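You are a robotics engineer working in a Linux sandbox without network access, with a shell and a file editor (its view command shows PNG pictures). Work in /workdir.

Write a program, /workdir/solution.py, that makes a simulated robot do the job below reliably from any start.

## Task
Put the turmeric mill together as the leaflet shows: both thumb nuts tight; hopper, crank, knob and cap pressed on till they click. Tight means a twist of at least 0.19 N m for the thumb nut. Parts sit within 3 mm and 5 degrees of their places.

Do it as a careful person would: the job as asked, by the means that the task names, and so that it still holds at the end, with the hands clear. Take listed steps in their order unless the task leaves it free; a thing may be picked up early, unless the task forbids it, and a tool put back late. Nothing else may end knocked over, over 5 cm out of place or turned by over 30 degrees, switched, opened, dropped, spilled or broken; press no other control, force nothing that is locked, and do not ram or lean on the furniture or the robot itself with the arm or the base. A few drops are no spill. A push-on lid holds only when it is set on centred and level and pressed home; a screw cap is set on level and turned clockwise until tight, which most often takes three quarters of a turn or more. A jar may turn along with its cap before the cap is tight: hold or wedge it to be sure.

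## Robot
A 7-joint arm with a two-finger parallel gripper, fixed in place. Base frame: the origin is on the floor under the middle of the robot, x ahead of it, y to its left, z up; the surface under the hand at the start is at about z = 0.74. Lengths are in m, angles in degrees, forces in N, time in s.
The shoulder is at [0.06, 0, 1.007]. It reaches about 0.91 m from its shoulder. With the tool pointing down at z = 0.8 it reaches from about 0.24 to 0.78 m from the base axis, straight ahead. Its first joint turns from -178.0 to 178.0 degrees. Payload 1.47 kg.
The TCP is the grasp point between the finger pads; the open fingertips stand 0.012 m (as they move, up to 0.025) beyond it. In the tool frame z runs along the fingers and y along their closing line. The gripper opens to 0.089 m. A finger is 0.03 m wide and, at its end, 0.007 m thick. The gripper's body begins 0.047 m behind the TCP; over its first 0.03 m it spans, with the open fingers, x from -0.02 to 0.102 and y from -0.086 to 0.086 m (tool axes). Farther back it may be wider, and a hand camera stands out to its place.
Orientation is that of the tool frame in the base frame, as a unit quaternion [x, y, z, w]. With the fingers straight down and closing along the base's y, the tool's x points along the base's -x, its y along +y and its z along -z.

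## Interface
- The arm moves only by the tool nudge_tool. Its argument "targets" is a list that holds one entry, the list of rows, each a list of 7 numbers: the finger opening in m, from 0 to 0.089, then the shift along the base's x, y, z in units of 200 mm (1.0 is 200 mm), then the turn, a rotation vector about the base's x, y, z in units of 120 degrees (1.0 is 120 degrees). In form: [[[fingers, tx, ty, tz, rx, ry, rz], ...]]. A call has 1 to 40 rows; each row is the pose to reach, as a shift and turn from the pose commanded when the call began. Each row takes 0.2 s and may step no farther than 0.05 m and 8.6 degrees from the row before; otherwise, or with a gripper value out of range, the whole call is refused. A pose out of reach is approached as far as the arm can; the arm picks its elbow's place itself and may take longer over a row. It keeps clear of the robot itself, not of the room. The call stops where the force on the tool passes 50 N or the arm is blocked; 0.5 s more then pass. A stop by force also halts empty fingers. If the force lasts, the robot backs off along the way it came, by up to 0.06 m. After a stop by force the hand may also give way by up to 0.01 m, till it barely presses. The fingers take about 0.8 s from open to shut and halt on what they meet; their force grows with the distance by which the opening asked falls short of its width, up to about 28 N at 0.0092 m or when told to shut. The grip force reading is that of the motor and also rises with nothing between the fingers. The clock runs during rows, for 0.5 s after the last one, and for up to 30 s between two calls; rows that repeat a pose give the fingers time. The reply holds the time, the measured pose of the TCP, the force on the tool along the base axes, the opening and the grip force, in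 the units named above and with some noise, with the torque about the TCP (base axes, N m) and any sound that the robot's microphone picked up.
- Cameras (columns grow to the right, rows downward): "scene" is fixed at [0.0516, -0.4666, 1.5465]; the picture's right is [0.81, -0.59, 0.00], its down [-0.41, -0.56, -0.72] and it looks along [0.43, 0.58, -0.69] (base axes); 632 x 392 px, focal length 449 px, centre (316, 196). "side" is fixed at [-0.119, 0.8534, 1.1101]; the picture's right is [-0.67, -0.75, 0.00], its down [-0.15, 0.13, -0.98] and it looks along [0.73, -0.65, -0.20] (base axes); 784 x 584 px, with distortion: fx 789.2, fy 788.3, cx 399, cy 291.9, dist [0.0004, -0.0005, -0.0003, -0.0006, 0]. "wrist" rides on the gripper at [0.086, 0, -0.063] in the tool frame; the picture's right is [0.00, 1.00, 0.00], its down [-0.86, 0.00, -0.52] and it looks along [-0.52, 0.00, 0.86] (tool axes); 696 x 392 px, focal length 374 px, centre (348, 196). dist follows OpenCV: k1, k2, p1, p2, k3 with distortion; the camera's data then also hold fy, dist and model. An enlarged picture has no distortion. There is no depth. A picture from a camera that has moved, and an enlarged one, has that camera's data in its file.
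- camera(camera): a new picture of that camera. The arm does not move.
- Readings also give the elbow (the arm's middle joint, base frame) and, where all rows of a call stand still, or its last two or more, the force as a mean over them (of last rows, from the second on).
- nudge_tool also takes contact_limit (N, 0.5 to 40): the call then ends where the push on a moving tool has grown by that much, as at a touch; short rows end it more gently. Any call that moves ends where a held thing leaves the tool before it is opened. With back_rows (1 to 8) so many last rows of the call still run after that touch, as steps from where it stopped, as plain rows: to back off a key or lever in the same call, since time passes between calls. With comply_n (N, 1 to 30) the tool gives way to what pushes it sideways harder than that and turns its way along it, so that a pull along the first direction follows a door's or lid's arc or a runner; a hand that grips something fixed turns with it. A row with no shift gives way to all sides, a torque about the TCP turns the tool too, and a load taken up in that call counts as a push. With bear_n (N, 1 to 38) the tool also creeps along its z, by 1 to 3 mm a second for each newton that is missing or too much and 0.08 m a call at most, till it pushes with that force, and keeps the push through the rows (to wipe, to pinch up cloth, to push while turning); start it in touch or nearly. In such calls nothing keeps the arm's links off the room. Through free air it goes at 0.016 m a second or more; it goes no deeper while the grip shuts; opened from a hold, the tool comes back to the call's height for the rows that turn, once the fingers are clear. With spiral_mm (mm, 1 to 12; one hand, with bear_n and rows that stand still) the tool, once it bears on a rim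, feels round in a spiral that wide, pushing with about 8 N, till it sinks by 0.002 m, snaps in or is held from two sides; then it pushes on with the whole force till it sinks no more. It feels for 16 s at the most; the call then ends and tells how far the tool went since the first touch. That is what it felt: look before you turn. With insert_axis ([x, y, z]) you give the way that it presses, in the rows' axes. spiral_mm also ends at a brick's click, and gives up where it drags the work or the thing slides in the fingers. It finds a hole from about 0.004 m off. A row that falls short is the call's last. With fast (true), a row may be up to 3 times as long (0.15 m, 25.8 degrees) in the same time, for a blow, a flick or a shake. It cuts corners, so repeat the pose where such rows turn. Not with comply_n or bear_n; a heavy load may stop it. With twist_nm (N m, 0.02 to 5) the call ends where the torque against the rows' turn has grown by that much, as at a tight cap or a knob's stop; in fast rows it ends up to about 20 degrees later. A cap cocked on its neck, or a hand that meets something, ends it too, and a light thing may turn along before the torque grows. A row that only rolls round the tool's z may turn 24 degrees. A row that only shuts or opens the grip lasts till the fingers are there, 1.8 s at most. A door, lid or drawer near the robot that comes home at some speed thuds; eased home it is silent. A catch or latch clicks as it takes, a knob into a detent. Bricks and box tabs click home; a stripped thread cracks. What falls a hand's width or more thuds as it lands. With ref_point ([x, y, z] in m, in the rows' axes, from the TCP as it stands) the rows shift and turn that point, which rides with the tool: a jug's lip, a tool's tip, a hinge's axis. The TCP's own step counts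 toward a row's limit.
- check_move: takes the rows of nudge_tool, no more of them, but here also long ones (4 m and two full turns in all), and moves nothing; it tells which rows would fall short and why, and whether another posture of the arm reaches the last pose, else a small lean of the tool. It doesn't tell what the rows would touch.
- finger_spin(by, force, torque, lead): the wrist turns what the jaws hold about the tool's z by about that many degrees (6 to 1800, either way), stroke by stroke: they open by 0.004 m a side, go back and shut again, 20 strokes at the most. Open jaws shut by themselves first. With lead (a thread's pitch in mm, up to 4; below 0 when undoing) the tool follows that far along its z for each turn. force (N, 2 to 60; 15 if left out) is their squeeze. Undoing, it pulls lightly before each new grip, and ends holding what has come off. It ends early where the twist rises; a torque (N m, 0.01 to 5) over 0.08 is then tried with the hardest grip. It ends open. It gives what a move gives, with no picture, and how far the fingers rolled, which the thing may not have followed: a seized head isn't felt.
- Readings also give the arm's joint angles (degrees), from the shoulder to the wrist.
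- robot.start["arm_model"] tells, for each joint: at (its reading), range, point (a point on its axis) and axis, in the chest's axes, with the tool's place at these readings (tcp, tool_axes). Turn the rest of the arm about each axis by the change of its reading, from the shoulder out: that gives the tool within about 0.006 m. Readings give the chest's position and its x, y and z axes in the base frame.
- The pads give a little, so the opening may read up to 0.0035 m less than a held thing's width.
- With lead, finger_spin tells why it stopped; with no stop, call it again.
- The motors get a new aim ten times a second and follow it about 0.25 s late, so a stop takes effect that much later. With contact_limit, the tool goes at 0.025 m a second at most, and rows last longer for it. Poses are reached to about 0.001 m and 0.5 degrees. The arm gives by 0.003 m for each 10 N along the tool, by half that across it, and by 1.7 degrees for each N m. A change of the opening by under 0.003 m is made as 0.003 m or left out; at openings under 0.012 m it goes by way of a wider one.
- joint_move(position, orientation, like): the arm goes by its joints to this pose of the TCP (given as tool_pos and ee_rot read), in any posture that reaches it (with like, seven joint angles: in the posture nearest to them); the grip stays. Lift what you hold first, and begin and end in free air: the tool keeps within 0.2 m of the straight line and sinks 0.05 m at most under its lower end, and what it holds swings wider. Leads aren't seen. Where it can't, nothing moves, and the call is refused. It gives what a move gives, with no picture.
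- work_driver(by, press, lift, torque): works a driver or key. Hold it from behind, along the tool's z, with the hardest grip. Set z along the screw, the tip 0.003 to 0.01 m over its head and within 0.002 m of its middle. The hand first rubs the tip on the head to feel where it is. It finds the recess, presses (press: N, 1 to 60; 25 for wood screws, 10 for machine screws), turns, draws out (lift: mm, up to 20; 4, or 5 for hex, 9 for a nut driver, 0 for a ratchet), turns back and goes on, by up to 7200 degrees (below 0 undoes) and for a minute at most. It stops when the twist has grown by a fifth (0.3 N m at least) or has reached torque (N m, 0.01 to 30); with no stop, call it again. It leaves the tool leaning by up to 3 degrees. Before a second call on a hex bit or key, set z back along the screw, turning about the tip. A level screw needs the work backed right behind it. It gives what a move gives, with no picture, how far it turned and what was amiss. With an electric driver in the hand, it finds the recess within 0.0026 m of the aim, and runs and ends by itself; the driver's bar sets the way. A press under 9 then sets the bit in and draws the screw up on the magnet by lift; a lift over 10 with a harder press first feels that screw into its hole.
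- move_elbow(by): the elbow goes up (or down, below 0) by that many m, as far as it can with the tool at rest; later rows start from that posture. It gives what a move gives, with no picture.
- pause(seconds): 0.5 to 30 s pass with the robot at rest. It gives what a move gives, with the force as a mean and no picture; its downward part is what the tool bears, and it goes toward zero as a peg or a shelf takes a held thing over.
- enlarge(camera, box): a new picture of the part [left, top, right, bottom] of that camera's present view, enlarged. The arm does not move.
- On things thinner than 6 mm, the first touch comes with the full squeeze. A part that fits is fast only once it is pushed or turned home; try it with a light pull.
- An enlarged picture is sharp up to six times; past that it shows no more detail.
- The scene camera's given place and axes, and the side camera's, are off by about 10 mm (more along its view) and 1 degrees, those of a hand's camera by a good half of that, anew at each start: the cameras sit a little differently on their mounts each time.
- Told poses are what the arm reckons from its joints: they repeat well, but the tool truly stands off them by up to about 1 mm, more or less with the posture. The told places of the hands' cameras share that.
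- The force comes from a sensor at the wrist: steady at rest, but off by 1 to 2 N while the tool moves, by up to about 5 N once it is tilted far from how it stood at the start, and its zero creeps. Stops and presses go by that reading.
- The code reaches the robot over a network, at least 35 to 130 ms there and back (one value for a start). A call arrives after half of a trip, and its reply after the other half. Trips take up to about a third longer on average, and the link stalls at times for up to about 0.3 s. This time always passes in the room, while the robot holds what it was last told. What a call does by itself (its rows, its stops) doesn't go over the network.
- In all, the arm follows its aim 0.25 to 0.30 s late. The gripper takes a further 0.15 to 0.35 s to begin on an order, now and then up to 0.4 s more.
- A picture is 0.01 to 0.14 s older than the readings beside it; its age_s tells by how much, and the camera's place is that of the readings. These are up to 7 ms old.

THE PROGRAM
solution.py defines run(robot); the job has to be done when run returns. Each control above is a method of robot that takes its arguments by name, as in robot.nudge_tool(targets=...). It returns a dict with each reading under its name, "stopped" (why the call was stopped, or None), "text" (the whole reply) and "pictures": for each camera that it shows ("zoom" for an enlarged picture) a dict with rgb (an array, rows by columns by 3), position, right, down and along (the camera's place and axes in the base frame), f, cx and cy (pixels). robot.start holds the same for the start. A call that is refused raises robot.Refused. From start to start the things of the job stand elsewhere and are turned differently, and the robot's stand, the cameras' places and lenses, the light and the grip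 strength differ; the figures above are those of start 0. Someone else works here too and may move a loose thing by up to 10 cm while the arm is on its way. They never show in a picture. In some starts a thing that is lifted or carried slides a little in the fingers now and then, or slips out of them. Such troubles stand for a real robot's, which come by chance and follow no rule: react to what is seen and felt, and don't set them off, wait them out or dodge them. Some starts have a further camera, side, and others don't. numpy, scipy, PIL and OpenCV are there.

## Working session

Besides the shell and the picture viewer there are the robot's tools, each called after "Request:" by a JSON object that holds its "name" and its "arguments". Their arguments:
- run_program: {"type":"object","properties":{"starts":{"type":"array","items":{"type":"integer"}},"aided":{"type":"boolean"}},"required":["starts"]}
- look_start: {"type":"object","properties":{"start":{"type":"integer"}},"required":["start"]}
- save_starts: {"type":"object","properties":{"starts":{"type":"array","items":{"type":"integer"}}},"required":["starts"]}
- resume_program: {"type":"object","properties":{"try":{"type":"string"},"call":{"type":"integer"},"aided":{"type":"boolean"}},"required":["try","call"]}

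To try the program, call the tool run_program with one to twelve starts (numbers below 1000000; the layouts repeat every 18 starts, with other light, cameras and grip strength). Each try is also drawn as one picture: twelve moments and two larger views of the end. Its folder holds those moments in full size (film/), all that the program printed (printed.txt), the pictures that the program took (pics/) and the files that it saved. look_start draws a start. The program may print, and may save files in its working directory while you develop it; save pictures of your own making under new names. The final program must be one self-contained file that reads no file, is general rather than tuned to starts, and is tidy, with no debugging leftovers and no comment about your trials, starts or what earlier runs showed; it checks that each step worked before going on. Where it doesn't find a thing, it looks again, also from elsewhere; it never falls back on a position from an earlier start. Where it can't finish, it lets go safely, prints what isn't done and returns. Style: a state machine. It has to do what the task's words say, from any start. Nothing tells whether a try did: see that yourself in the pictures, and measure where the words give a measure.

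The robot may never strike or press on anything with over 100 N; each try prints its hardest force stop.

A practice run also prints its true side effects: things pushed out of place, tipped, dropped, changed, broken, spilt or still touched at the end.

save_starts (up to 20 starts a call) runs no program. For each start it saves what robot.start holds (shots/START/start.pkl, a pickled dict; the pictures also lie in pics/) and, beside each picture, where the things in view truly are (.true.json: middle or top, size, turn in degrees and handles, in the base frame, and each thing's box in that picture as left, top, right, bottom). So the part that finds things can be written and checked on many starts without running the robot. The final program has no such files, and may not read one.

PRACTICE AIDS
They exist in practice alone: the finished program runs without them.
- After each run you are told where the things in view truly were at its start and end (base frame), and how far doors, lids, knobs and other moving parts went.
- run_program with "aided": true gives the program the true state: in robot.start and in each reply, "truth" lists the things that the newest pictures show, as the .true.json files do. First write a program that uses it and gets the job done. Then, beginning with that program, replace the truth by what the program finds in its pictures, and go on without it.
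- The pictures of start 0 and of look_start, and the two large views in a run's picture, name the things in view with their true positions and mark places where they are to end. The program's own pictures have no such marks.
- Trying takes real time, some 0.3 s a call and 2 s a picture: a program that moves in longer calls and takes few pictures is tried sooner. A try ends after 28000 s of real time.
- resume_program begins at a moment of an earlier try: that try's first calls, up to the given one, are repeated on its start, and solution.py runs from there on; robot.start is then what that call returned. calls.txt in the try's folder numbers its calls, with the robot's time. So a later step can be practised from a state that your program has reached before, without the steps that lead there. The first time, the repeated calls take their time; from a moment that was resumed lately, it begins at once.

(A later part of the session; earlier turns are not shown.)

```bash
cd /workdir && sed -n 1410,1415p solution.py; grep -n "inhand\|askew\|^==" runs/076_start113/log.txt | cut -c1-140 | head -90; grep -h "^mount" runs/076_start*/log.txt
```

```text
        before, bend = self.arm.joints, min(self.arm.joints[5], self.LEAST_BEND) - 3
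        for pose in rows:
            joints = self.kinematics.solve(pose)
            if joints is None or abs(joints[6] - before[6]) > 90 or joints[5] < bend or self.link_room(joints, points) < 0.01:
                return False
            before = joints
5:== pick ring burr #37 t 44.2 [0.436, 0.008, 0.74] tilt 0 lean 0 cost 2.8 seat
10:  inhand [-0.52 -0.06 -0.  ] [ 0.   0.3 -0. ] 0.78  [  0.7  -0.4 102.1] s003
15:  inhand [-0.06  0.01  0.  ] [ 0.   0.2 -0. ] 0.75  [ -0.1  -1.1 105. ] s005
22:== pick bush #67 t 104.5 [0.507, 0.062, 0.74] tilt 0 lean 0 cost 2.16 [ 0.49 -0.07  0.74]
27:  inhand [-0.98 -0.01  0.  ] [-0.  -0.1 -0. ] 0.92  [  93.6 -126.    14.3] s009
29:== pick scoop #82 t 129.1 [0.538, 0.177, 0.74] tilt 0 lean 0 cost 0.76 [0.46 0.16 0.74]
33:== pick scoop #88 t 138.4 [0.614, 0.143, 0.74] tilt 0 lean 0 cost 4.63 [0.47 0.14 0.74]
39:  inhand [-0.01 -0.04 -0.74] [ 0.  -0.4 -0. ] 0.96  [-111.4 -148.5   16.3] s014
41:== pick scoop #103 t 165.1 [0.471, 0.136, 0.74] tilt 0 lean 15 cost 2.81 seat
46:  inhand [-0.34 -0.23 -0.09] [ 0. -0. -0.] 0.66  [  0.1 -75.2  22.2] s016
54:== pick spindle #129 t 206.6 [0.555, 0.321, 0.744] tilt 0 lean 0 cost 0.42 seat
59:  inhand [ 0.7   0.09 -0.  ] [-0.  0.  0.] 0.76  [ -0.9   0.1 139.7] s020
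63:== pick spacer #149 t 237.7 [0.695, 0.202, 0.74] tilt 0 lean 0 cost 0.94 seat
68:  inhand [-1.43 -0.03  0.  ] [-0.  -0.1 -0. ] 0.85  [  1.9  24.  212.9] s024
73:  inhand [-0.05 -0.01  0.  ] [-0.  -0.1 -0. ] 0.83  [ -0.1  23.  216.3] s026
80:== pick cone burr #182 t 303.3 [0.707, 0.286, 0.74] tilt 0 lean 0 cost 0.82 seat
85:  inhand [-0.56 -0.04  0.  ] [-0.  0. -0.] 0.9  [  0.4  24.1 213.1] s030
90:  inhand [-0.03 -0.    0.  ] [ 0.  -0.1  0. ] 0.89  [  0.2  23.8 217.1] s032
95:== pick auger #212 t 348.3 [0.703, 0.073, 0.74] tilt 0 lean 0 cost 0.72 seat
100:  inhand [0.03 0.05 0.  ] [-0. -0.  0.] 0.61  [ -0.    0.7 206.8] s036
105:  inhand [0.12 0.06 0.  ] [-0. -0. -0.] 0.6  [  0.3  -1.  201.8] s038
110:== pick hopper #242 t 392.5 [0.769, -0.394, 0.74] tilt 0 lean 30 cost 3.92 [ 0.48 -0.42  0.74]
115:  inhand [0. 0. 0.] [0. 0. 0.] 0.22 ASKEW [ 442.5 -143.3   14.9] s042
117:== pick hopper #256 t 416.6 [0.477, -0.417, 0.74] tilt 0 lean 0 cost 0.42 seat
123:  inhand [-3.44 -0.02  0.  ] [-0.  -0.2 -0. ] 0.63  [  3.6   0.1 198.6] s044
135:== pick bridge #293 t 478.1 [0.5, -0.247, 0.74] tilt 0 lean 0 cost 2.11 seat
140:  inhand [ 0.25  0.01 -0.  ] [-0.  0. -0.] 0.56  [  0.2  23.2 212.6] s049
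145:  inhand [ 0.44 -0.04  0.  ] [-0.  0. -0.] 0.57  [  0.1  22.9 215.6] s051
152:== pick bush #326 t 532.8 [0.496, -0.067, 0.74] tilt 0 lean 0 cost 2.03 seat
157:  inhand [0. 0. 0.] [0. 0. 0.] 0.26 ASKEW [ -0.3  -0.  206.7] s055
158:!! recover the bush hangs askew in the fingers #337 554.5 [ -0.3  -0.  206.7]
162:  inhand [-3.43 -0.03 -0.  ] [ 0.  0. -0.] 0.91  [  91.5 -128.2   14. ] s056
165:== pick bush #351 t 576.5 [0.498, -0.07, 0.74] tilt 0 lean 0 cost 2.01 seat
171:  inhand [0. 0. 0.] [0. 0. 0.] 0.24 ASKEW [ -0.3  -0.1 206.9] s059
172:!! recover the bush hangs askew in the fingers #362 599.8 [ -0.3  -0.1 206.9]
176:  inhand [-3.55 -0.04 -0.  ] [ 0. -0. -0.] 0.92  [  94.9 -124.9   14.3] s060
179:== pick bush #376 t 622.7 [0.502, -0.073, 0.74] tilt 0 lean 0 cost 1.97 seat
185:  inhand [-2.42 -0.01 -0.  ] [ 0. -0. -0.] 0.89  [  2.4   0.  206.6] s063
189:== pick thumb nut #397 t 657.9 [0.71, -0.006, 0.74] tilt 0 lean 0 cost 3.86 seat
194:  inhand [-0.19 -0.09  0.  ] [-0.  0.  0.] 0.42  [-49.5  -0.1 172. ] s067
198:  inhand [0.   0.06 4.91] [ 0.   2.3 -0. ] 0.58  [-50.8   1.3 152.8] s069
200:  inhand [-0.06  0.06  0.  ] [-0.  0.  0.] 0.52  [-49.2  -1.  174.9] s070
211:== pick thumb nut #431 t 856.5 [0.698, 0.15, 0.74] tilt 0 lean 0 cost 0.85 seat
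216:  inhand [-0.19  0.06 -0.  ] [0. 0. 0.] 0.47  [ 49.5  -0.1 172.1] s074
220:  inhand [-0.59 -0.01  0.  ] [ 0.  0. -0.] 0.53  [ 49.1  -0.  156.3] s076
222:  inhand [-0.6   0.01  0.  ] [ 0. -0.  0.] 0.51  [ 50.   -0.1 174.9] s077
233:== pick fineness ring #466 t 1061.4 [0.627, -0.113, 0.74] tilt 0 lean 0 cost 1.42 seat
238:  inhand [0. 0. 0.] [0. 0. 0.] 0.17 ASKEW [ -0.6  24.  212.4] s081
239:!! recover the fineness ring hangs askew in the fingers #478 1084.2 [ -0.6  24.  212.4]
243:  inhand [0. 0. 0.] [0. 0. 0.] 0.17 ASKEW [139.    6.3  14.3] s082
246:== pick fineness ring #492 t 1112.0 [0.627, -0.113, 0.74] tilt 0 lean 0 cost 1.42 seat
252:  inhand [0. 0. 0.] [0. 0. 0.] 0.18 ASKEW [ -0.3  24.  212.6] s085
253:!! recover the fineness ring hangs askew in the fingers #504 1138.5 [ -0.3  24.  212.6]
257:  inhand [0. 0. 0.] [0. 0. 0.] 0.18 ASKEW [139.4   7.   15.2] s086
260:== pick fineness ring #518 t 1166.4 [0.627, -0.113, 0.74] tilt 0 lean 0 cost 1.41 seat
266:  inhand [-4.13 -0.01 -0.  ] [ 0. -0.  0.] 0.76  [  4.1  23.9 212.5] s089
271:== pick crank #543 t 1209.6 [0.771, -0.034, 0.74] tilt 0 lean 0 cost 0.98 seat
276:  inhand [-1.01  0.07  0.  ] [-0.  -0.1 -0.1] 0.83  [ -1.   23.9 212.9] s094
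280:  inhand [ 0.02 -0.12 -0.69] [ -0.1 -11.8  -0.5] 0.82  [ -2.8   0.2 170.9] s096
282:  inhand [0.04 0.13 0.  ] [-0. -0.  0.] 0.82  [  0.4  24.5 215.6] s097
288:  inhand [ 0.01 -0.06 -0.82] [ -0.3 -17.9  -2. ] 0.84  [ -1.7  24.2 220.4] s099
294:  inhand [0. 0. 0.] [0. 0. 0.] 0.27 ASKEW [ -1.3   0.2 168.5] s101
296:  inhand [0. 0. 0.] [0. 0. 0.] 0.28 ASKEW [  0.1  24.6 221.8] s102
297:!! recover the crank hangs askew in the fingers #583 1272.6 [  0.1  24.6 221.8]
302:  inhand [0. 0. 0.] [0. 0. 0.] 0.28 ASKEW [ 59.4 151.   14.3] s103
305:== pick crank #598 t 1300.7 [0.772, -0.034, 0.74] tilt 0 lean 0 cost 0.92 seat
311:  inhand [ 0.01 -0.05  1.52] [-0.   1.4  0.7] 0.59  [ -0.2   0.2 205.6] s106
315:  inhand [ 0.17 -0.05 -0.  ] [ 0.   0.  -0.2] 0.53  [  0.2  -0.1 173.7] s108
317:  inhand [ 0.14 -0.02 -0.  ] [-0.   0.  -0.1] 0.55  [ -0.5  -0.9 210. ] s109
331:== pick cap #647 t 1367.8 [0.693, -0.257, 0.74] tilt 0 lean 0 cost 0.45 seat
336:  inhand [-2.72  0.03  0.  ] [-0. -0. -0.] 0.92  [  3.2   0.2 206.8] s115
350:== pick knob #686 t 1420.7 [0.639, -0.364, 0.753] tilt 90 lean -35 cost 4.36 [ 0.57 -0.3   0.74]
355:  inhand [-0.49 -0.06 -0.74] [-0.   0.4 -0. ] 0.9  [320.9 -49.6  14.3] s121
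359:== pick knob #705 t 1450.8 [0.571, -0.295, 0.74] tilt 0 lean 0 cost 0.4 seat
364:  inhand [-0.75  0.1  -0.  ] [-0. -0.  0.] 0.49  [ 66.8  -2.6 210.3] s124
mount [ 2.25 -2.7   0.35] [-0.54  0.24  0.12] mill [619.13  26.9  738.89] -90.11 0.66
mount [0.64 5.98 3.49] [-0.11  0.2  -0.28] mill [616.24  25.55 740.97] -89.88 0.56
mount [ 0.24 -0.39 -5.4 ] [ 0.15 -0.26 -0.4 ] mill [617.13 125.62 740.12] -90.0 0.6
mount [-4.15  4.09 -1.81] [-0.04 -0.2  -0.1 ] mill [617.36 125.41 740.45] -89.81 0.6
mount [-0.37 -2.94  5.48] [ 0.48 -0.06  0.07] mill [618.03  75.65 740.07] -89.95 0.61
mount [ 4.18 -3.21 -6.38] [ 0.6  -0.46 -0.43] mill [618.45 -24.63 740.48] -89.96 0.61
mount [3.2  1.44 4.15] [-0.16  0.04 -0.32] mill [616.64  74.89 740.1 ] -89.95 0.58
mount [3.85 9.42 3.67] [ 0.03 -0.29 -0.16] mill [619.25  25.4  740.13] -89.89 0.66
mount [-2.6   2.12 -0.06] [ 0.19 -0.18 -0.81] mill [668.16  23.4  740.17] -89.88 0.65
mount [-4.54  4.68 -3.23] [ 0.25 -0.22  0.29] mill [617.32  75.63 740.6 ] -89.96 0.67
mount [ 4.98 -2.92  3.34] [-0.03  0.32  0.55] mill [618.91  74.91 740.22] -90.0 0.67
mount [-2.67  9.22 10.62] [ 0.06  0.34 -0.02] mill [618.96  74.46 740.07] -89.88 0.68
```

```bash
cd /workdir && cat dev/p6_bench.py
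```

```text
# ---------------------------------------------------------------- what is where

# Points of the table that the hand looks at, each with the hand's yaw and lean.
OVERVIEWS = [(0.5, 0.38, -160, 20), (0.76, 0.36, -160, 40), (0.78, 0.03, -180, 40),
             (0.76, -0.28, -200, 40), (0.5, -0.26, -200, 20), (0.5, 0.06, -180, 20)]
OTHER_OVERVIEWS = [(0.42, -0.38, -110, 15), (0.7, -0.42, -110, 25), (0.72, -0.05, -110, 20), (0.44, -0.05, -90, 15),
                   (0.44, 0.18, -270, 15), (0.74, 0.18, -250, 20), (0.66, 0.48, -240, 25), (0.4, 0.48, -240, 15)]


def on_bench(point):
    return 0.2 < point[0] < 1.0 and abs(point[1]) < 0.68


def overlap(a, b):
    """Whether two things would fill the same part of the table."""
    if np.linalg.norm((a.middle - b.middle)[:2]) > a.shape.size + b.shape.size:
        return False
    plans = [cv2.convexHull(np.float32(thing.points[:, :2] / MM)) for thing in (a, b)]
    return cv2.intersectConvexConvex(*plans)[0] > 0.25 * min(cv2.contourArea(plan) for plan in plans)


class Bench:
    """Keeps track of the mill and of the things around it."""

    LEAST_SCORE = 0.25
    SURE_SCORE = 0.62

    def __init__(self, arm, planner):
        self.arm, self.planner = arm, planner
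        self.things = []
        self.mill = None
        self.surveyed = False
        self.table_z = TABLE_Z
        self.table_shade = None
        self.clutter = np.empty((0, 3))
        self.wanted = Counter([HOLDER, *(job.kind for job in JOBS)])
        self.mistaken = []
        self.fallen = set()

    def points(self, *but):
        """Points on everything that the arm has to keep clear of."""
        return np.vstack([self.clutter] + [thing.points for thing in self.things if thing not in but])

    def screens(self, views, *but):
        """What may hide a thing in the views."""
        return [(thing.shape, thing.pose) for thing in self.things
                if thing not in but and any(view.shows(view.project(thing.points[::10])).any() for view in views)]

    def loose(self, kind):
        """The loose things of a kind, the surest first."""
        return sorted((thing for thing in self.things if thing.kind is kind and thing.loose), key=lambda t: -t.trust)

    def fitted(self, kind):
        return next(thing for thing in self.things if thing.kind is kind and not thing.loose)

    def nearest(self, part):
        """The loose thing of a part's kind that lies where the part lay, or None."""
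        return next((thing for thing in self.loose(part.kind) if thing is part or overlap(thing, part)), None)

    def seat(self, job):
        """A part's place on the mill. That of the knob goes round with the crank."""
        if job.kind is KNOB:
            crank = self.fitted(CRANK).pose
            return upright([*crank.outer([PIN_X * MM, 0, 0])[:2], self.table_z + job.seat[2] * MM], self.mill.pose.yaw)
        return self.mill.pose @ Pose(np.array(job.seat) * MM)

    def finder(self, view):
        screens = [(thing.shape, thing.pose) for thing in self.things if not thing.loose]
        return Finder(view, self.table_shade, self.table_z, screens)

    def stand_off(self, point, distance, attitudes, row=-6.0):
        """Takes the empty hand to the first of the attitudes from which it sees a point. Tells if there was one."""
        boxes, points = hand_boxes(self.arm.opening), self.points()
        for yaw, lean in attitudes:
            tool = self.arm.facing(point, distance, tool_attitude(yaw, lean), row)
            if self.planner.posture(tool, boxes, points, 0.02) is not None:
                self.planner.travel(tool, boxes, points)
                return True
        return False

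    def overview(self, stations):
        """Pictures of the table from high up."""
        self.planner.set_fingers(WIDE_OPEN, self.points())
        return [self.arm.look() for x, y, yaw, lean in stations
                if self.stand_off(np.array([x, y, self.table_z]), 0.43, [(yaw, lean), (yaw, lean + 10)], row=0)]

    def survey(self):
        """Finds the mill, the leaflet and the parts, and measures how the hand camera sits."""
        views, found = [], []
        for stations in (OVERVIEWS, OTHER_OVERVIEWS):
            views += self.overview(stations)
            self.table_shade = np.median(np.vstack([shades(view)[60:260:4, 150:550:4].reshape(-1, 3) for view in views]), 0)
            found = [claim for view in views for claim in
                     self.finder(view).search(MILL.shape, MILL.colour, Pose(), range(-146, -33, 8), on_bench)]
            if any(score > self.LEAST_SCORE for score, _ in found):
                break
        else:
            raise Setback("the mill is not to be seen")
        self.mill = Thing(MILL, max(found, key=lambda claim: claim[0])[1], loose=False)
        self.things = [self.mill]
        self.find_leaflet(views)
        self.calibrate()
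        self.find_leaflet(views)
        self.take_stock(views)
        self.find_clutter(views)
        self.surveyed = True

    def find_leaflet(self, views):
        """The leaflet is known by its picture of the mill from above."""
        self.things = [thing for thing in self.things if thing.kind is not LEAFLET]
        found = [(0.0, None)]
        for finder in map(self.finder, views):
            for score, pose in finder.search(LEAFLET_PLAN, LEAFLET.colour, LEAFLET_STANCE, range(-138, -41, 8), on_bench):
                if score > 0.1:
                    found.append(fit([finder.view], LEAFLET.shape, pose, (20, 20, 0, 0, 0, 10), (12, 8, 5, 3, 2),
                                     finder.screens)[::-1])
        support, pose = max(found, key=lambda claim: claim[0])
        if support > 0.4:
            self.things.append(Thing(LEAFLET, pose, support, loose=False))

    def follow_leaflet(self, views):
        """Notes it if the leaflet has been pushed a little."""
        for leaflet in [thing for thing in self.things if thing.kind is LEAFLET]:
            shape, was, screens = leaflet.shape, leaflet.pose, self.screens(views, leaflet)
            views = [view for view in views if Outline(view, shape, was, screens).share > 0.3][:2]
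            enough = max(fit(views, shape, was, (1, 1, 0, 0, 0, 0), (1,), screens)[1] + 0.15, 0.5)
            if views and enough < 0.7:
                starts = [was.shifted(back * MM * level(was.yaw + 90)).turned(angle * UP)
                          for back in (0, 7, 14, 21) for angle in (-3, -1.5, 0, 1.5, 3)]
                fits = [fit(views, shape, pose, (10, 10, 0, 0, 0, 3), (5, 4, 3, 2, 1), screens) for pose in starts]
                leaflet.pose = max([(was, enough), *fits], key=lambda result: result[1])[0]

    def calibrate(self):
        """Looks at the mill from all round, and finds the camera's mount with which these views agree."""
        arm, mill, views, sightings = self.arm, self.mill, [], []
        for yaw, lean in ((-90, 0), (-130, 35), (-180, 5), (-230, 35), (-270, 0), (-180, 45)):
            if self.stand_off(mill.pose.outer([0, 0, 0.06]), 0.3, [(yaw, lean + more) for more in (0, 10, -15)]):
                views.append(arm.look())
                finder = Finder(views[-1], self.table_shade, self.table_z)
                found = finder.search(MILL.shape, MILL.colour, Pose(), mill.pose.yaw + np.arange(-3, 4, 3),
                                      lambda point: np.linalg.norm((point - mill.middle)[:2]) < 0.07)
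                pose = max(found, key=lambda claim: claim[0], default=(0, mill.pose))[1]
                pose, support = fit(views[-1:], MILL.shape, pose, (10, 10, 10, 1, 1, 2), (6, 5, 4, 3, 2, 1.5, 1, 0.7),
                                    finder.screens)
                if support > 0.45:
                    sightings.append((views[-1].told, views[-1].camera.inverse() @ pose))
        if len(sightings) < 3:
            raise Setback("the mill is not plain enough in the pictures")

        def placed(x):
            return Pose(x[:3] * MM, turn(x[3:6])), upright(mill.pose.p + x[6:9] * MM, mill.pose.yaw + x[9])

        def misses(x):
            mount, pose = placed(x)
            marks = MILL.shape.hull[::400]
            gaps = [(told @ mount @ seen).outer(marks) - pose.outer(marks) for told, seen in sightings]
            return np.r_[np.ravel(gaps) / MM, x[:3] / 10, x[3:6], x[8] / 2]

        mount, pose = placed(least_squares(misses, np.zeros(10), loss="soft_l1").x)
        arm.mount.p, arm.mount.R = mount.p, mount.R
        mill.pose, mill.score = fit(views, MILL.shape, pose, (2, 2, 1, 0, 0, 1), (2, 1.2, 0.7, 0.5), mount=arm.mount)
        self.table_z = mill.pose.p[2]
        if mill.score < 0.4:
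            raise Setback("the views of the mill do not agree")

    def claims(self, finder, kind, tilts, spins=(0,), within=on_bench):
        """Yields every thing of a kind that a view might show with one of these tilts and spins about its axis."""
        for tilt in tilts:
            yaws = range(0, (kind.period if tilt % 180 == 0 else 360) or 1, 10)
            for spin in spins if tilt % 180 else (0,):
                for score, pose in finder.search(kind.shape, kind.colour, kind.stance(tilt, spin), yaws, within):
                    yield Thing(kind, pose, score)

    def tilts(self, kind):
        """The tilts with which a kind may rest on the bare table."""
        return kind.tilts if kind in self.fallen else () if kind is SPINDLE else kind.tilts[:1]

    def doubtful(self, claim):
        """Whether a claim lies among clutter, or where a like one has proved wrong."""
        like = [thing.points for thing in self.mistaken if thing.kind is claim.kind and abs(thing.tilt - claim.tilt) < 20]
        return cdist([claim.middle[:2]], np.vstack([self.clutter, *like])[:, :2]).min(initial=1.0) < 0.015

    def confirm(self, thing, finders):
        """Judges a known thing anew. It takes a near view to rule it out; a studied one is left to its edges."""
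        finders = [finder for finder in finders
                   if Outline(finder.view, thing.shape, thing.pose, self.screens([finder.view], thing)).share > 0.75]
        if finders:
            score, pose = max((finder.judge(thing.shape, thing.kind.colour, thing.pose, thing.turns) for finder in finders),
                              key=lambda verdict: verdict[0])
            near = any(finder.view.pixel_size(thing.middle) < 0.7 * MM for finder in finders)
            if score > self.LEAST_SCORE or near and not thing.studied:
                thing.score, thing.pose = score, pose
            else:
                thing.score = min(thing.score, 0.4)

    def agreeing(self, claims, known):
        """The claims that go together best: no two meet, and only the surest may be more than are wanted."""
        worth = {claim: (claim.trust + 0.1 * (claim in known)) ** 3 for claim in claims
                 if claim.score > self.LEAST_SCORE and (claim.leaning or not overlap(claim, self.mill))}

        @lru_cache(maxsize=None)
        def meet(a, b):
            return (a.kind is b.kind or not (a.leaning or b.leaning)) and overlap(a, b)

        def taken(chosen, first, surplus_score):
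            for claim in sorted(worth, key=lambda thing: (thing.kind is not first, -worth[thing])):
                surplus = sum(thing.kind is claim.kind for thing in chosen) >= self.wanted[claim.kind]
                if (claim.score > surplus_score or not surplus) and not any(meet(claim, thing) for thing in chosen):
                    chosen.append(claim)
            return chosen

        choices = [taken([], first, math.inf) for first in (None, *+self.wanted)]
        return taken(max(choices, key=lambda chosen: sum(map(worth.get, chosen))), None, self.SURE_SCORE)

    def take_stock(self, views, picky=True):
        """Brings the loose things up to date."""
        self.follow_leaflet(views)
        finders = [self.finder(view) for view in views]
        known = [thing for thing in self.things if thing.loose and not self.in_holder(thing)]
        spindles = [thing for thing in self.things if self.in_holder(thing)]
        for thing in known:
            self.confirm(thing, finders)
        claims = [claim for finder in finders for kind in +self.wanted
                  for claim in self.claims(finder, kind, self.tilts(kind))
                  if claim.score > self.SURE_SCORE or not (picky and self.doubtful(claim))]
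        self.things = [thing for thing in self.things if not thing.loose]
        for thing in self.agreeing(known + claims, known):
            self.things.append(thing)
            self.clutter = self.clutter[cdist(self.clutter[:, :2], thing.points[::8, :2]).min(1) > 0.025]
        if self.wanted[SPINDLE]:
            for holder in self.loose(HOLDER):
                self.look_into(holder, views, spindles)

    def look_into(self, holder, views, known):
        """Notes the spindle if it stands in the holder."""
        pose, screens = upright(holder.pose.p + 4 * MM * UP), self.screens(views)
        spindle = next((thing for thing in known if thing.pose.gap(pose)[0] < 4 * MM), Thing(SPINDLE, pose, 0))
        scores = [fit([view], SPINDLE.shape, pose, (2, 2, 0, 1, 1, 0), screens=screens)[1] for view in views
                  if Outline(view, SPINDLE.shape, pose, screens).share > 0.65]
        spindle.score = max(scores, default=spindle.score)
        if spindle.score > 0.35:
            self.things.append(spindle)

    def in_holder(self, thing):
        return thing.kind is SPINDLE and thing.loose and thing.tilt < 20 and thing.pose.p[2] > self.table_z + 2 * MM

    def find_clutter(self, views):
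        """Marks the room that is taken up by things which are no part of the job."""
        steps = np.arange(0.25, 1.0, 0.012), np.arange(-0.75, 0.75, 0.012), self.table_z + np.arange(0.01, 0.13, 0.02)
        grid = np.stack(np.meshgrid(*steps, indexing="ij"), -1)
        seen, filled = np.zeros(grid.shape[:3], bool), np.ones(grid.shape[:3], bool)
        for finder in map(self.finder, views):
            odd = np.uint8((finder.strength > 0.25) | (np.abs(finder.contrast) > 0.3))
            odd = widened(cv2.morphologyEx(odd, cv2.MORPH_OPEN, np.ones((3, 3))), 6)
            pixels = finder.view.project(grid)
            shown = finder.view.shows(pixels) & (finder.view.sample(finder.free, pixels) > 0.5)
            seen |= shown
            filled &= ~shown | (finder.view.sample(odd, pixels) > 0)
        filled[:, :, 0] &= seen[:, :, 0]
        points = grid[np.logical_and.accumulate(filled, 2)]
        self.clutter = points[cdist(points[:, :2], self.points()[::8, :2]).min(1) > 0.06]

    def searches(self, point):
        """Yields ever more views: those at hand, of the table about a point from three sides, and of all of it."""
        if point is not None:
            yield []
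            self.planner.set_fingers(WIDE_OPEN, self.points())
            point = np.array([point[0], point[1], self.table_z])
            outward = heading(point - self.arm.kinematics.shoulder) - 180
            for side in (0, 80, -80):
                if self.stand_off(point, 0.36, [(outward + side, lean) for lean in (20, 35, 45)]):
                    yield [self.arm.look()]
        yield self.overview(OVERVIEWS)
        yield self.overview(OTHER_OVERVIEWS)

    def view_of(self, part, side):
        """An enlarged picture of a part on the mill, from the near side, the far side or the front."""
        yaws = sorted((self.mill.pose.yaw + yaw for yaw in (0, 180)),
                      key=lambda yaw: abs(wrap(yaw - tilt_and_yaw(self.arm.aim.R)[1])))
        leans = (15,) if part.kind in (SPACER, CONE_BURR) else (-15, 0) if part.pose.p[2] > self.table_z + 0.13 else (0,)
        attitudes = list(itertools.product((yaws, yaws[::-1], [self.mill.pose.yaw - 90, *yaws])[side], leans))
        if not any(self.stand_off(part.middle, distance, attitudes) for distance in (0.2, 0.26, 0.33)):
            raise Setback(f"the {part.kind.name} cannot be looked at")
        return self.arm.look(part.middle, 1.2 * part.shape.size + 0.03)

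    def locate(self, part, views, backs):
        """Fits a part on the mill, from so many mm back on its way in. Returns its pose and support."""
        tip = 2 if part.kind is SPINDLE else 0.5
        slack = (3, 3, 3 * (len(views) > 1), tip, tip, 2 * part.turns)
        out = -self.mill.pose.R[:, 1] if part.kind is SCOOP else UP
        starts = [part.pose.shifted(back * MM * out) for back in backs]
        starts += [part.pose.turned(4.7 * level(angle)) for angle in range(0, 360, 15) if part.kind is SPINDLE]
        fits = [fit(views, part.shape, pose, slack, screens=self.screens(views, part), pivot=np.zeros(3)) for pose in starts]
        return max(fits, key=lambda result: result[1] - min(20 * result[0].gap(part.pose)[0], 0.15))

    def only_socket(self, part, pose, views):
        """Whether what passes for the spacer is the brass socket under its seat."""
        def support(drop):
            return fit(views, part.shape, pose.shifted(-drop * UP), (1, 1, 0, 0, 0, 0), (1.2, 0.7, 0.5),
                       self.screens(views, part))[1]

        return part.kind is SPACER and support(12 * MM) > support(0)

    def measure(self, part, short):
        """Where a part sits on the mill, up to so many mm short of its seat; None if it is not to be made out.

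        One view will do if it shows the part in its seat. Otherwise more are taken, which tell its height too.
        """
        views = []
        for side in range(3):
            views.append(self.view_of(part, side))
            pose, support = self.locate(part, views, np.arange(0, short + 4, 4) if side else [0])
            plain = support > min(part.kind.plain, 0.55) and not self.only_socket(part, pose, views)
            if plain and (side or pose.gap(part.pose)[0] < 1.5 * MM):
                return pose
        return None

    def sway(self, peg, top, load):
        """How far a peg's top stands from its place; nothing if it is not plain to see."""
        view = self.arm.look(top - 0.01 * UP, 0.06)
        screens = [*self.screens([view], self.fitted(peg.owner)), load]
        found = [(0.5, 0, np.zeros(3))]
        for x, y in itertools.product(np.arange(-peg.play, peg.play + 1, 2.5), repeat=2):
            start = Pose(top + [x * MM, y * MM, 0], turn(np.degrees([-y, x, 0]) / 125))
            pose, support = fit([view], peg.shape, start, (2, 2, 0, 0, 0, 0), (2, 1.2, 0.7, 0.5), screens)
            if support > 0.5 and Outline(view, peg.shape, pose, screens).share > 0.55:
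                found.append((support - 8 * np.linalg.norm(pose.p - top), len(found), pose.p - top))
        return max(found)[2]

    def follow_crank(self, part):
        """Finds where on its circle the crank, or the knob on it, stands. Tells whether it was seen."""
        view, axis = self.view_of(part, 0), self.mill.pose.p
        for angles in (range(-6, 7, 3), range(-45, 46, 3), range(-180, 180, 3)):
            screens = self.screens([view], part, self.fitted(CRANK))
            poses = [part.pose.turned(angle * UP, axis) for angle in angles]
            fits = [fit([view], part.shape, pose, (2, 2, 0, 0, 0, 2 * part.turns), screens=screens) for pose in poses
                    if Outline(view, part.shape, pose, screens).share > 0.5]
            pose, support = max(fits, key=lambda result: result[1], default=(None, 0))
            if support > 0.52:
                part.pose = pose
                return True
            view = self.arm.look()
        return False

    def close_views(self, thing):
        """Enlarged pictures of a thing on the table, from two sides and from as near as there is room."""
        outward, views = heading(thing.middle - self.arm.kinematics.shoulder) - 180, {}
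        self.planner.set_fingers(WIDE_OPEN, self.points())
        for distance, side in itertools.product((0.17, 0.25, 0.33), (45, -45, 135, -135, 0)):
            attitudes = [(outward + side, lean) for lean in (0, 15, 30, 45)]
            if len(views) < 2 and side not in views and self.stand_off(thing.middle, distance + 1.2 * thing.shape.size,
                                                                       attitudes):
                view = self.arm.look(thing.middle, 1.5 * thing.shape.size + 0.03)
                if Outline(view, thing.shape, thing.pose, self.screens([view], thing)).share > 0.5:
                    views[side] = view
        return list(views.values())

    def likeliest(self, thing, views, tilts, spins=(0,), free=False):
        """The best fit of a thing near its place, resting on the table or else free: its likeness and pose."""
        shape, screens, fits = thing.shape, self.screens(views, thing), []
        claims = [claim for finder in map(self.finder, views) for claim in self.claims(
            finder, thing.kind, tilts, spins, lambda spot: math.dist(spot, thing.middle) < 0.7 * shape.size + 0.01)]
        if thing.kind is SPINDLE:
            claims += [claim.at(claim.pose @ Pose(2 * shape.middle, turn([180, 0, 0]))) for claim in claims]
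        for claim in (thing, *claims):
            slack = (5, 5, 4, 6, 6, 8) if free else (5, 5, 0.3, 0, 0, 8 * claim.turns)
            pose = fit(views, shape, claim.pose, slack, (6, 4, 3, 3, 2, 1.2, 0.7, 0.5), screens)[0]
            fits.append((likeness(views, shape, pose, screens) if views else 0.0, pose))
        return max(fits, key=lambda result: result[0])

    def settle(self, thing, views):
        """Settles how a fallen part rests: on the table, or leaning on something. Returns its likeness."""
        kind = thing.kind
        merit, thing.pose = self.likeliest(thing, views, kind.tilts)
        any_way = range(0, 181, 10 if kind is SPINDLE else 20), range(0, kind.period or 1, 90)
        for enough, tilts, spins in ((0.6, kind.tilts, (0,)), (0.33, *any_way)):
            if merit < enough and len(views) > 1:
                free, pose = self.likeliest(thing, views, tilts, spins, free=True)
                if free > merit + 0.08:
                    merit, thing.pose = free, pose
        gap = thing.points[:, 2].min() - self.table_z
        thing.pose = thing.pose.shifted(max(-gap, 0) * UP)
        tilt = min(kind.tilts, key=lambda tilt: abs(thing.tilt - tilt))
        alone = cdist(thing.points[::4], self.points(thing)).min() > 6 * MM
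        thing.leaning = bool(gap > 3 * MM or abs(thing.tilt - tilt) > (10 if alone else 4))
        if not thing.leaning:
            R = turn((tilt - thing.tilt) * unit(np.cross(UP, thing.pose.axis))) @ thing.pose.R
            thing.pose = resting(thing.shape, R, np.array([*thing.middle[:2], self.table_z]))
        return merit

    def study(self, thing):
        """Looks closely at what may be a fallen part. Returns its likeness."""
        merit = self.settle(thing, self.close_views(thing))
        thing.score, thing.studied = max(merit, 0.45), True
        return merit

    def trace(self, kind, views):
        """Studies the faint signs of a missing part, which may lie on or against something. Tells if it is found."""
        alike = [thing for thing in self.things if thing.loose and thing.kind.colour == kind.colour and thing.score > 0.5]
        signs = [claim for view in views for claim in self.claims(self.finder(view), kind, range(0, 181, 45))]
        for _ in range(3):
            signs = [sign for sign in signs if sign.score > 0.12 and not any(overlap(sign, thing) for thing in alike)]
            if signs:
                sign = max(signs, key=lambda claim: claim.score - 0.3 * self.doubtful(claim))
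                alike.append(sign.at(sign.pose))
                if self.study(sign) > 0.3:
                    self.things.append(sign)
                    return True
        return False

    def examine(self, thing):
        """Fits a thing at rest in an enlarged picture. Returns the share of its edges that is seen."""
        view = self.arm.look(thing.middle, 1.3 * thing.shape.size + 0.02)
        tip = 2 * self.in_holder(thing)
        thing.pose, support = fit([view], thing.shape, thing.pose, (5, 5, 0.3, tip, tip, 5 * thing.turns),
                                  screens=self.screens([view], thing))
        return support

    def free_spots(self, part, points):
        """Places within easy reach where a part can be put down, the nearest first."""
        lane = self.mill.pose.outer([[0, y, 0] for y in np.arange(-0.16, 0, 0.01)])[:, :2]
        spots = np.array([self.arm.kinematics.shoulder * [1, 1, 0] + self.table_z * UP + reach * level(angle)
                          for reach in np.arange(0.38, 0.62, 0.03) for angle in range(-45, 46, 3)])
        gaps = cdist(spots[:, :2], np.vstack([points[::2, :2], lane])).min(1) - part.shape.size / 2
        order = np.argsort(np.linalg.norm(spots - part.middle, axis=1) - 6 * np.minimum(gaps, 0.07))
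        chosen = []
        for spot in spots[order][gaps[order] > 0.025]:
            if all(np.linalg.norm(spot - other) > 0.06 for other in chosen):
                chosen.append(spot)
        return chosen[:4]
```

```bash
cd /workdir && sed -n 148,190p runs/076_start113/log.txt | cut -c1-170; sed -n 233,270p runs/076_start113/log.txt | cut -c1-170
```

```text
   #318 nudge_ 6 t 517.4 [  0.1   0.  157.7] F [-0.3  1.2  0.4] w 26.0 stopped in row 3: the force on the tool changed by as much a 
   #319 nudge_ 9 2.5 t 525.1 [ -4.6  -0.1 133.7] F [-0.2  0.9 -0.4] w 26.0 stopped in row 3: it sank and bears again, or is held from t 
   #320 nudge_ 6 t 526.1 [ -4.5  -0.1 134. ] F [-0.2  1.2 -1.4] w 26.0  
  measure bridge 1 [-0.01  0.11  0.  ] [0.2 0.  0.1] 0.76 s053
== pick bush #326 t 532.8 [0.496, -0.067, 0.74] tilt 0 lean 0 cost 2.03 seat
  found [-0.22  0.04 -0.21] [0. 0. 0.] 0.94 s054
   #333 nudge_ 5 t 544.6 [  92.7 -124.2   11.5] F [0.2 0.7 0. ] w 38.8  
  lower_in bush #335 t 547.6
  route 1 31 z 77 cpu 0.13
  inhand [0. 0. 0.] [0. 0. 0.] 0.26 ASKEW [ -0.3  -0.  206.7] s055
!! recover the bush hangs askew in the fingers #337 554.5 [ -0.3  -0.  206.7]
  put_back bush #337 t 554.5
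  set_down bush #337 t 554.5
  route 1 25 z 243 cpu 0.08
  inhand [-3.43 -0.03 -0.  ] [ 0.  0. -0.] 0.91  [  91.5 -128.2   14. ] s056
   #340 nudge_ 2 t 563.0 [  92.8 -124.5   -0.2] F [0.  0.7 0.1] w 22.8 stopped in row 5: the force on the tool changed by as much a 
  study bush #351 [0.498, -0.07, 0.749] tilt 0 -> 0  0.78 s057
== pick bush #351 t 576.5 [0.498, -0.07, 0.74] tilt 0 lean 0 cost 2.01 seat
  found [-0.12  0.07 -0.26] [0. 0. 0.] 0.93 s058
   #358 nudge_ 5 t 588.2 [  95.6 -121.    11.6] F [ 0.   0.6 -0.2] w 39.2  
   #360 nudge_ 10 t 592.5 [  95.7 -121.4   41.1] F [ 0.3  0.5 -0.5] w 22.8  
  lower_in bush #360 t 592.5
  route 2 33 z 107 cpu 0.15
  inhand [0. 0. 0.] [0. 0. 0.] 0.24 ASKEW [ -0.3  -0.1 206.9] s059
!! recover the bush hangs askew in the fingers #362 599.8 [ -0.3  -0.1 206.9]
  put_back bush #362 t 599.8
  set_down bush #362 t 599.8
  route 1 25 z 243 cpu 0.08
  inhand [-3.55 -0.04 -0.  ] [ 0. -0. -0.] 0.92  [  94.9 -124.9   14.3] s060
   #365 nudge_ 2 t 608.5 [  96.2 -120.1   -0.6] F [-0.1  0.7  0. ] w 22.8 stopped in row 5: the force on the tool changed by as much a 
  study bush #376 [0.502, -0.073, 0.749] tilt 0 -> 0  0.81 s061
== pick bush #376 t 622.7 [0.502, -0.073, 0.74] tilt 0 lean 0 cost 1.97 seat
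  found [-0.19  0.03 -0.21] [0. 0. 0.] 0.94 s062
   #383 nudge_ 5 t 634.0 [  98.6 -117.2   10.8] F [ 0.2  0.5 -0.2] w 38.4  
   #385 nudge_ 10 t 638.2 [  99.  -117.2   41.7] F [ 0.2  0.3 -0.5] w 22.8  
  lower_in bush #385 t 638.2
  route 2 33 z 107 cpu 0.15
  inhand [-2.42 -0.01 -0.  ] [ 0. -0. -0.] 0.89  [  2.4   0.  206.6] s063
  sight [  0.37  -0.76 185.08] [0.62, 0.89] s064
   #391 nudge_ 6 t 651.6 [  0.2  -0.3 135.2] F [0.5 0.2 0.2] w 22.8  
  measure bush 1 [-0.57 -0.3   0.  ] [-0.1 -0.   0. ] 0.95 s065
== pick thumb nut #397 t 657.9 [0.71, -0.006, 0.74] tilt 0 lean 0 cost 3.86 seat
  found [ 0.03 -0.08 -0.01] [0. 0. 0.] 0.83 s066
== pick fineness ring #466 t 1061.4 [0.627, -0.113, 0.74] tilt 0 lean 0 cost 1.42 seat
  found [-0.02  0.04  0.04] [0. 0. 0.] 0.77 s080
   #473 nudge_ 5 t 1071.2 [138.5   6.9   4.1] F [0.3 0.3 0.7] w 51.2  
  lower_in fineness ring #475 t 1074.0
  route 3 43 z 138 cpu 0.35
  inhand [0. 0. 0.] [0. 0. 0.] 0.17 ASKEW [ -0.6  24.  212.4] s081
!! recover the fineness ring hangs askew in the fingers #478 1084.2 [ -0.6  24.  212.4]
  put_back fineness ring #478 t 1084.2
  set_down fineness ring #478 t 1084.2
  route 1 35 z 240 cpu 0.13
  inhand [0. 0. 0.] [0. 0. 0.] 0.17 ASKEW [139.    6.3  14.3] s082
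   #481 nudge_ 2 t 1094.5 [139.    7.1  -0.2] F [0.4 0.2 1.3] w 33.2 stopped in row 5: the force on the tool changed by as much a 
  study fineness ring #492 [0.627, -0.113, 0.746] tilt 0 -> 0  0.51 s083
== pick fineness ring #492 t 1112.0 [0.627, -0.113, 0.74] tilt 0 lean 0 cost 1.42 seat
  found [-0.1   0.1   0.05] [0. 0. 0.] 0.75 s084
   #499 nudge_ 5 t 1124.3 [139.1   7.    4. ] F [0.1 0.3 0.7] w 50.8  
   #501 nudge_ 10 t 1128.4 [138.8   6.6  40.7] F [0.2 0.1 0. ] w 33.2  
  lower_in fineness ring #501 t 1128.4
  route 3 43 z 138 cpu 0.35
  inhand [0. 0. 0.] [0. 0. 0.] 0.18 ASKEW [ -0.3  24.  212.6] s085
!! recover the fineness ring hangs askew in the fingers #504 1138.5 [ -0.3  24.  212.6]
  put_back fineness ring #504 t 1138.5
  set_down fineness ring #504 t 1138.5
  route 1 35 z 240 cpu 0.12
  inhand [0. 0. 0.] [0. 0. 0.] 0.18 ASKEW [139.4   7.   15.2] s086
   #507 nudge_ 2 t 1148.8 [139.    7.5   0.1] F [ 0.8 -0.2  0.6] w 33.2 stopped in row 5: the force on the tool changed by as much a 
  study fineness ring #518 [0.627, -0.113, 0.746] tilt 0 -> 0  0.51 s087
== pick fineness ring #518 t 1166.4 [0.627, -0.113, 0.74] tilt 0 lean 0 cost 1.41 seat
  found [-0.13  0.1   0.02] [0. 0. 0.] 0.75 s088
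   #525 nudge_ 5 t 1178.5 [139.2   7.4   4.1] F [0.3 0.1 0.4] w 50.8  
   #527 nudge_ 10 t 1182.7 [139.2   7.   40.9] F [ 0.4  0.  -0.6] w 33.2  
  lower_in fineness ring #527 t 1182.7
  route 3 43 z 138 cpu 0.33
  inhand [-4.13 -0.01 -0.  ] [ 0. -0.  0.] 0.76  [  4.1  23.9 212.5] s089
  sight [ -0.42  -0.28 184.98] [0.72, 0.86] s090
   #534 nudge_ 6 t 1198.0 [ -0.3   0.2 153. ] F [ 0.1  0.  -0.1] w 33.2  
  measure fineness ring 1 [-1.53  0.22  0.  ] [0.1 0.  0. ] 0.82 s091
  measure fineness ring 2 [-1.41  0.27 -0.16] [ 0.2 -0.   0. ] 0.79 s092
```

```bash
cd /workdir && cat dev/p7_hand.py
```

```text
# ---------------------------------------------------------------- the part in the hand

class Hand:
    """Takes one part at a time, and knows how it sits between the fingers."""

    def __init__(self, arm, planner, bench):
        self.arm, self.planner, self.bench = arm, planner, bench
        self.part = self.grip = self.grasp = None

    @property
    def pose(self):
        return self.arm.pose @ self.grasp

    @property
    def holds(self):
        return self.part is not None and self.arm.width > self.arm.opening + 2.5 * MM

    def check(self):
        if not self.holds:
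            raise Setback(f"the {self.part.kind.name} slipped out of the fingers")

    def grasp_at(self, part, grip):
        """Comes down on a part from above it and grips it."""
        arm, tool = self.arm, grip.on(part)
        opening = arm.opening
        arm.line(tool.shifted(UP * (arm.aim.p[2] - tool.p[2] - 0.018)), rest=0)
        arm.line(tool, step=0.01, contact_limit=5)
        self.planner.failed.append(tool)
        if arm.pose.gap(tool)[0] > 2.5 * MM:
            raise Setback(f"the fingers met something beside the {part.kind.name}")
        arm.set_opening(grip.width - 12 * MM)
        if abs(arm.width - grip.width) > 3.5 * MM:
            arm.set_opening(opening)
            raise Setback(f"what the fingers met is not as wide as the {part.kind.name}")
        self.planner.failed.pop()
        self.part, self.grip = part, grip
        self.grasp = grip.tool.inverse().shifted(arm.pose.inner(tool.p) * [1, 0, 1])
        self.bench.things.remove(part)
        part.loose = True

    def lift(self, aside):
        """Draws the part aside and lifts it over the things that lie about; warily if it may be caught under one."""
        arm, part, start = self.arm, self.part, self.arm.aim
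        tops = [thing.points[:, 2].max() for thing in self.bench.things if thing.loose and thing.kind is not SPINDLE]
        rise = max([self.bench.table_z + 0.025, *tops]) + (12 + part.kind.sag) * MM - part.points[:, 2].min()
        tool = start.shifted(aside)
        rows = self.planner.ascent(tool, tool.p[2] + max(rise, 0.03)) or [tool.shifted(0.03 * UP)]
        rows = [tool.shifted(0.01 * UP), *rows[1:], rows[-1]]
        if part.studied or aside.any():
            stopped = arm.send([*straight(start, tool, 0.005), *rows], contact_limit=10)
        else:
            stopped = arm.send(rows)
        self.check()
        if stopped:
            arm.line(start, step=0.005, contact_limit=10)
            self.let_go(0.03)
            self.planner.failed.append(start)
            raise Setback(f"the {part.kind.name} is caught under something")

    def regard(self, suspicious=False):
        """Measures how the part sits in the fingers: as gripped, or else slid down and tipped. Tells if either fits."""
        kind, shape, point = self.part.kind, self.part.shape, self.grip.point
        view = self.arm.look(self.pose.outer(shape.middle), 1.3 * shape.size + 0.02)
        screens = self.bench.screens([view])
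        axes = view.tool.R @ tool_attitude(0, self.grip.lean).T
        swivel = 3 if kind is CRANK else 0.1
        before = view.tool @ self.grasp

        def fitted(start, across, down, pitch):
            pose, support = fit([view], shape, start, (across, 0.5, down, 0.1, pitch, swivel), screens=screens,
                                pivot=point, axes=axes)
            shift = (pose.outer(point) - before.outer(point)) / MM
            oddness = 0.04 * np.linalg.norm(shift[:2]) + max(0.05 * shift[2], -0.01 * shift[2])
            return support - oddness - 0.01 * min(pose.gap(before)[1], 8), np.linalg.norm(shift), pose

        # One picture hardly tells a shift across the fingers from one along them, so these are tried apart.
        merit, shift, pose = fitted(before, 2, 0, 0.3)
        if suspicious or shift > 1.1 or merit < kind.plain + 0.05:
            slid = [fitted(before.turned(pitch * axes[:, 1], before.outer(point)).shifted(-sag * MM * UP), 0.2, 3, 4)
                    for sag in (0, 4, 8) for pitch in (-14, -7, 0, 7, 14)]
            merit, _, pose = max([(merit + 0.05 * (shift < 1.1), shift, pose), *slid], key=lambda result: result[0])
        if merit > 0.45:
            self.grasp = view.tool.inverse() @ pose
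        return merit > 0.45

    def carry(self, pose):
        """Brings the part to a pose through free air."""
        self.planner.convey(pose @ self.grasp.inverse(), hand_boxes(self.arm.width), self.bench.points(),
                            (self.part.shape, self.grasp))
        self.check()

    def move(self, pose, **options):
        """Moves the part straight to a pose. Returns why it stopped, if it did."""
        stopped = self.arm.line(pose @ self.grasp.inverse(), **options)
        self.check()
        return stopped

    def follow(self, poses, **options):
        """Moves the part through poses that lie close together."""
        self.arm.send([pose @ self.grasp.inverse() for pose in (*poses, poses[-1])], **options)
        self.check()

    def let_go(self, rise):
        """Opens a little and rises; a finger that lies under the part is drawn out first. Notes where the part was left."""
        part, part.pose = self.part, self.pose
        self.arm.set_opening(self.grip.width + 8 * MM)
        self.bench.things.append(part)
        self.part = None
        if abs(self.arm.aim.R[2, 1]) > 0.5:
            self.arm.shift(-0.03 * self.arm.aim.axis, step=0.005)
        self.arm.shift(rise * UP, step=0.02)
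```

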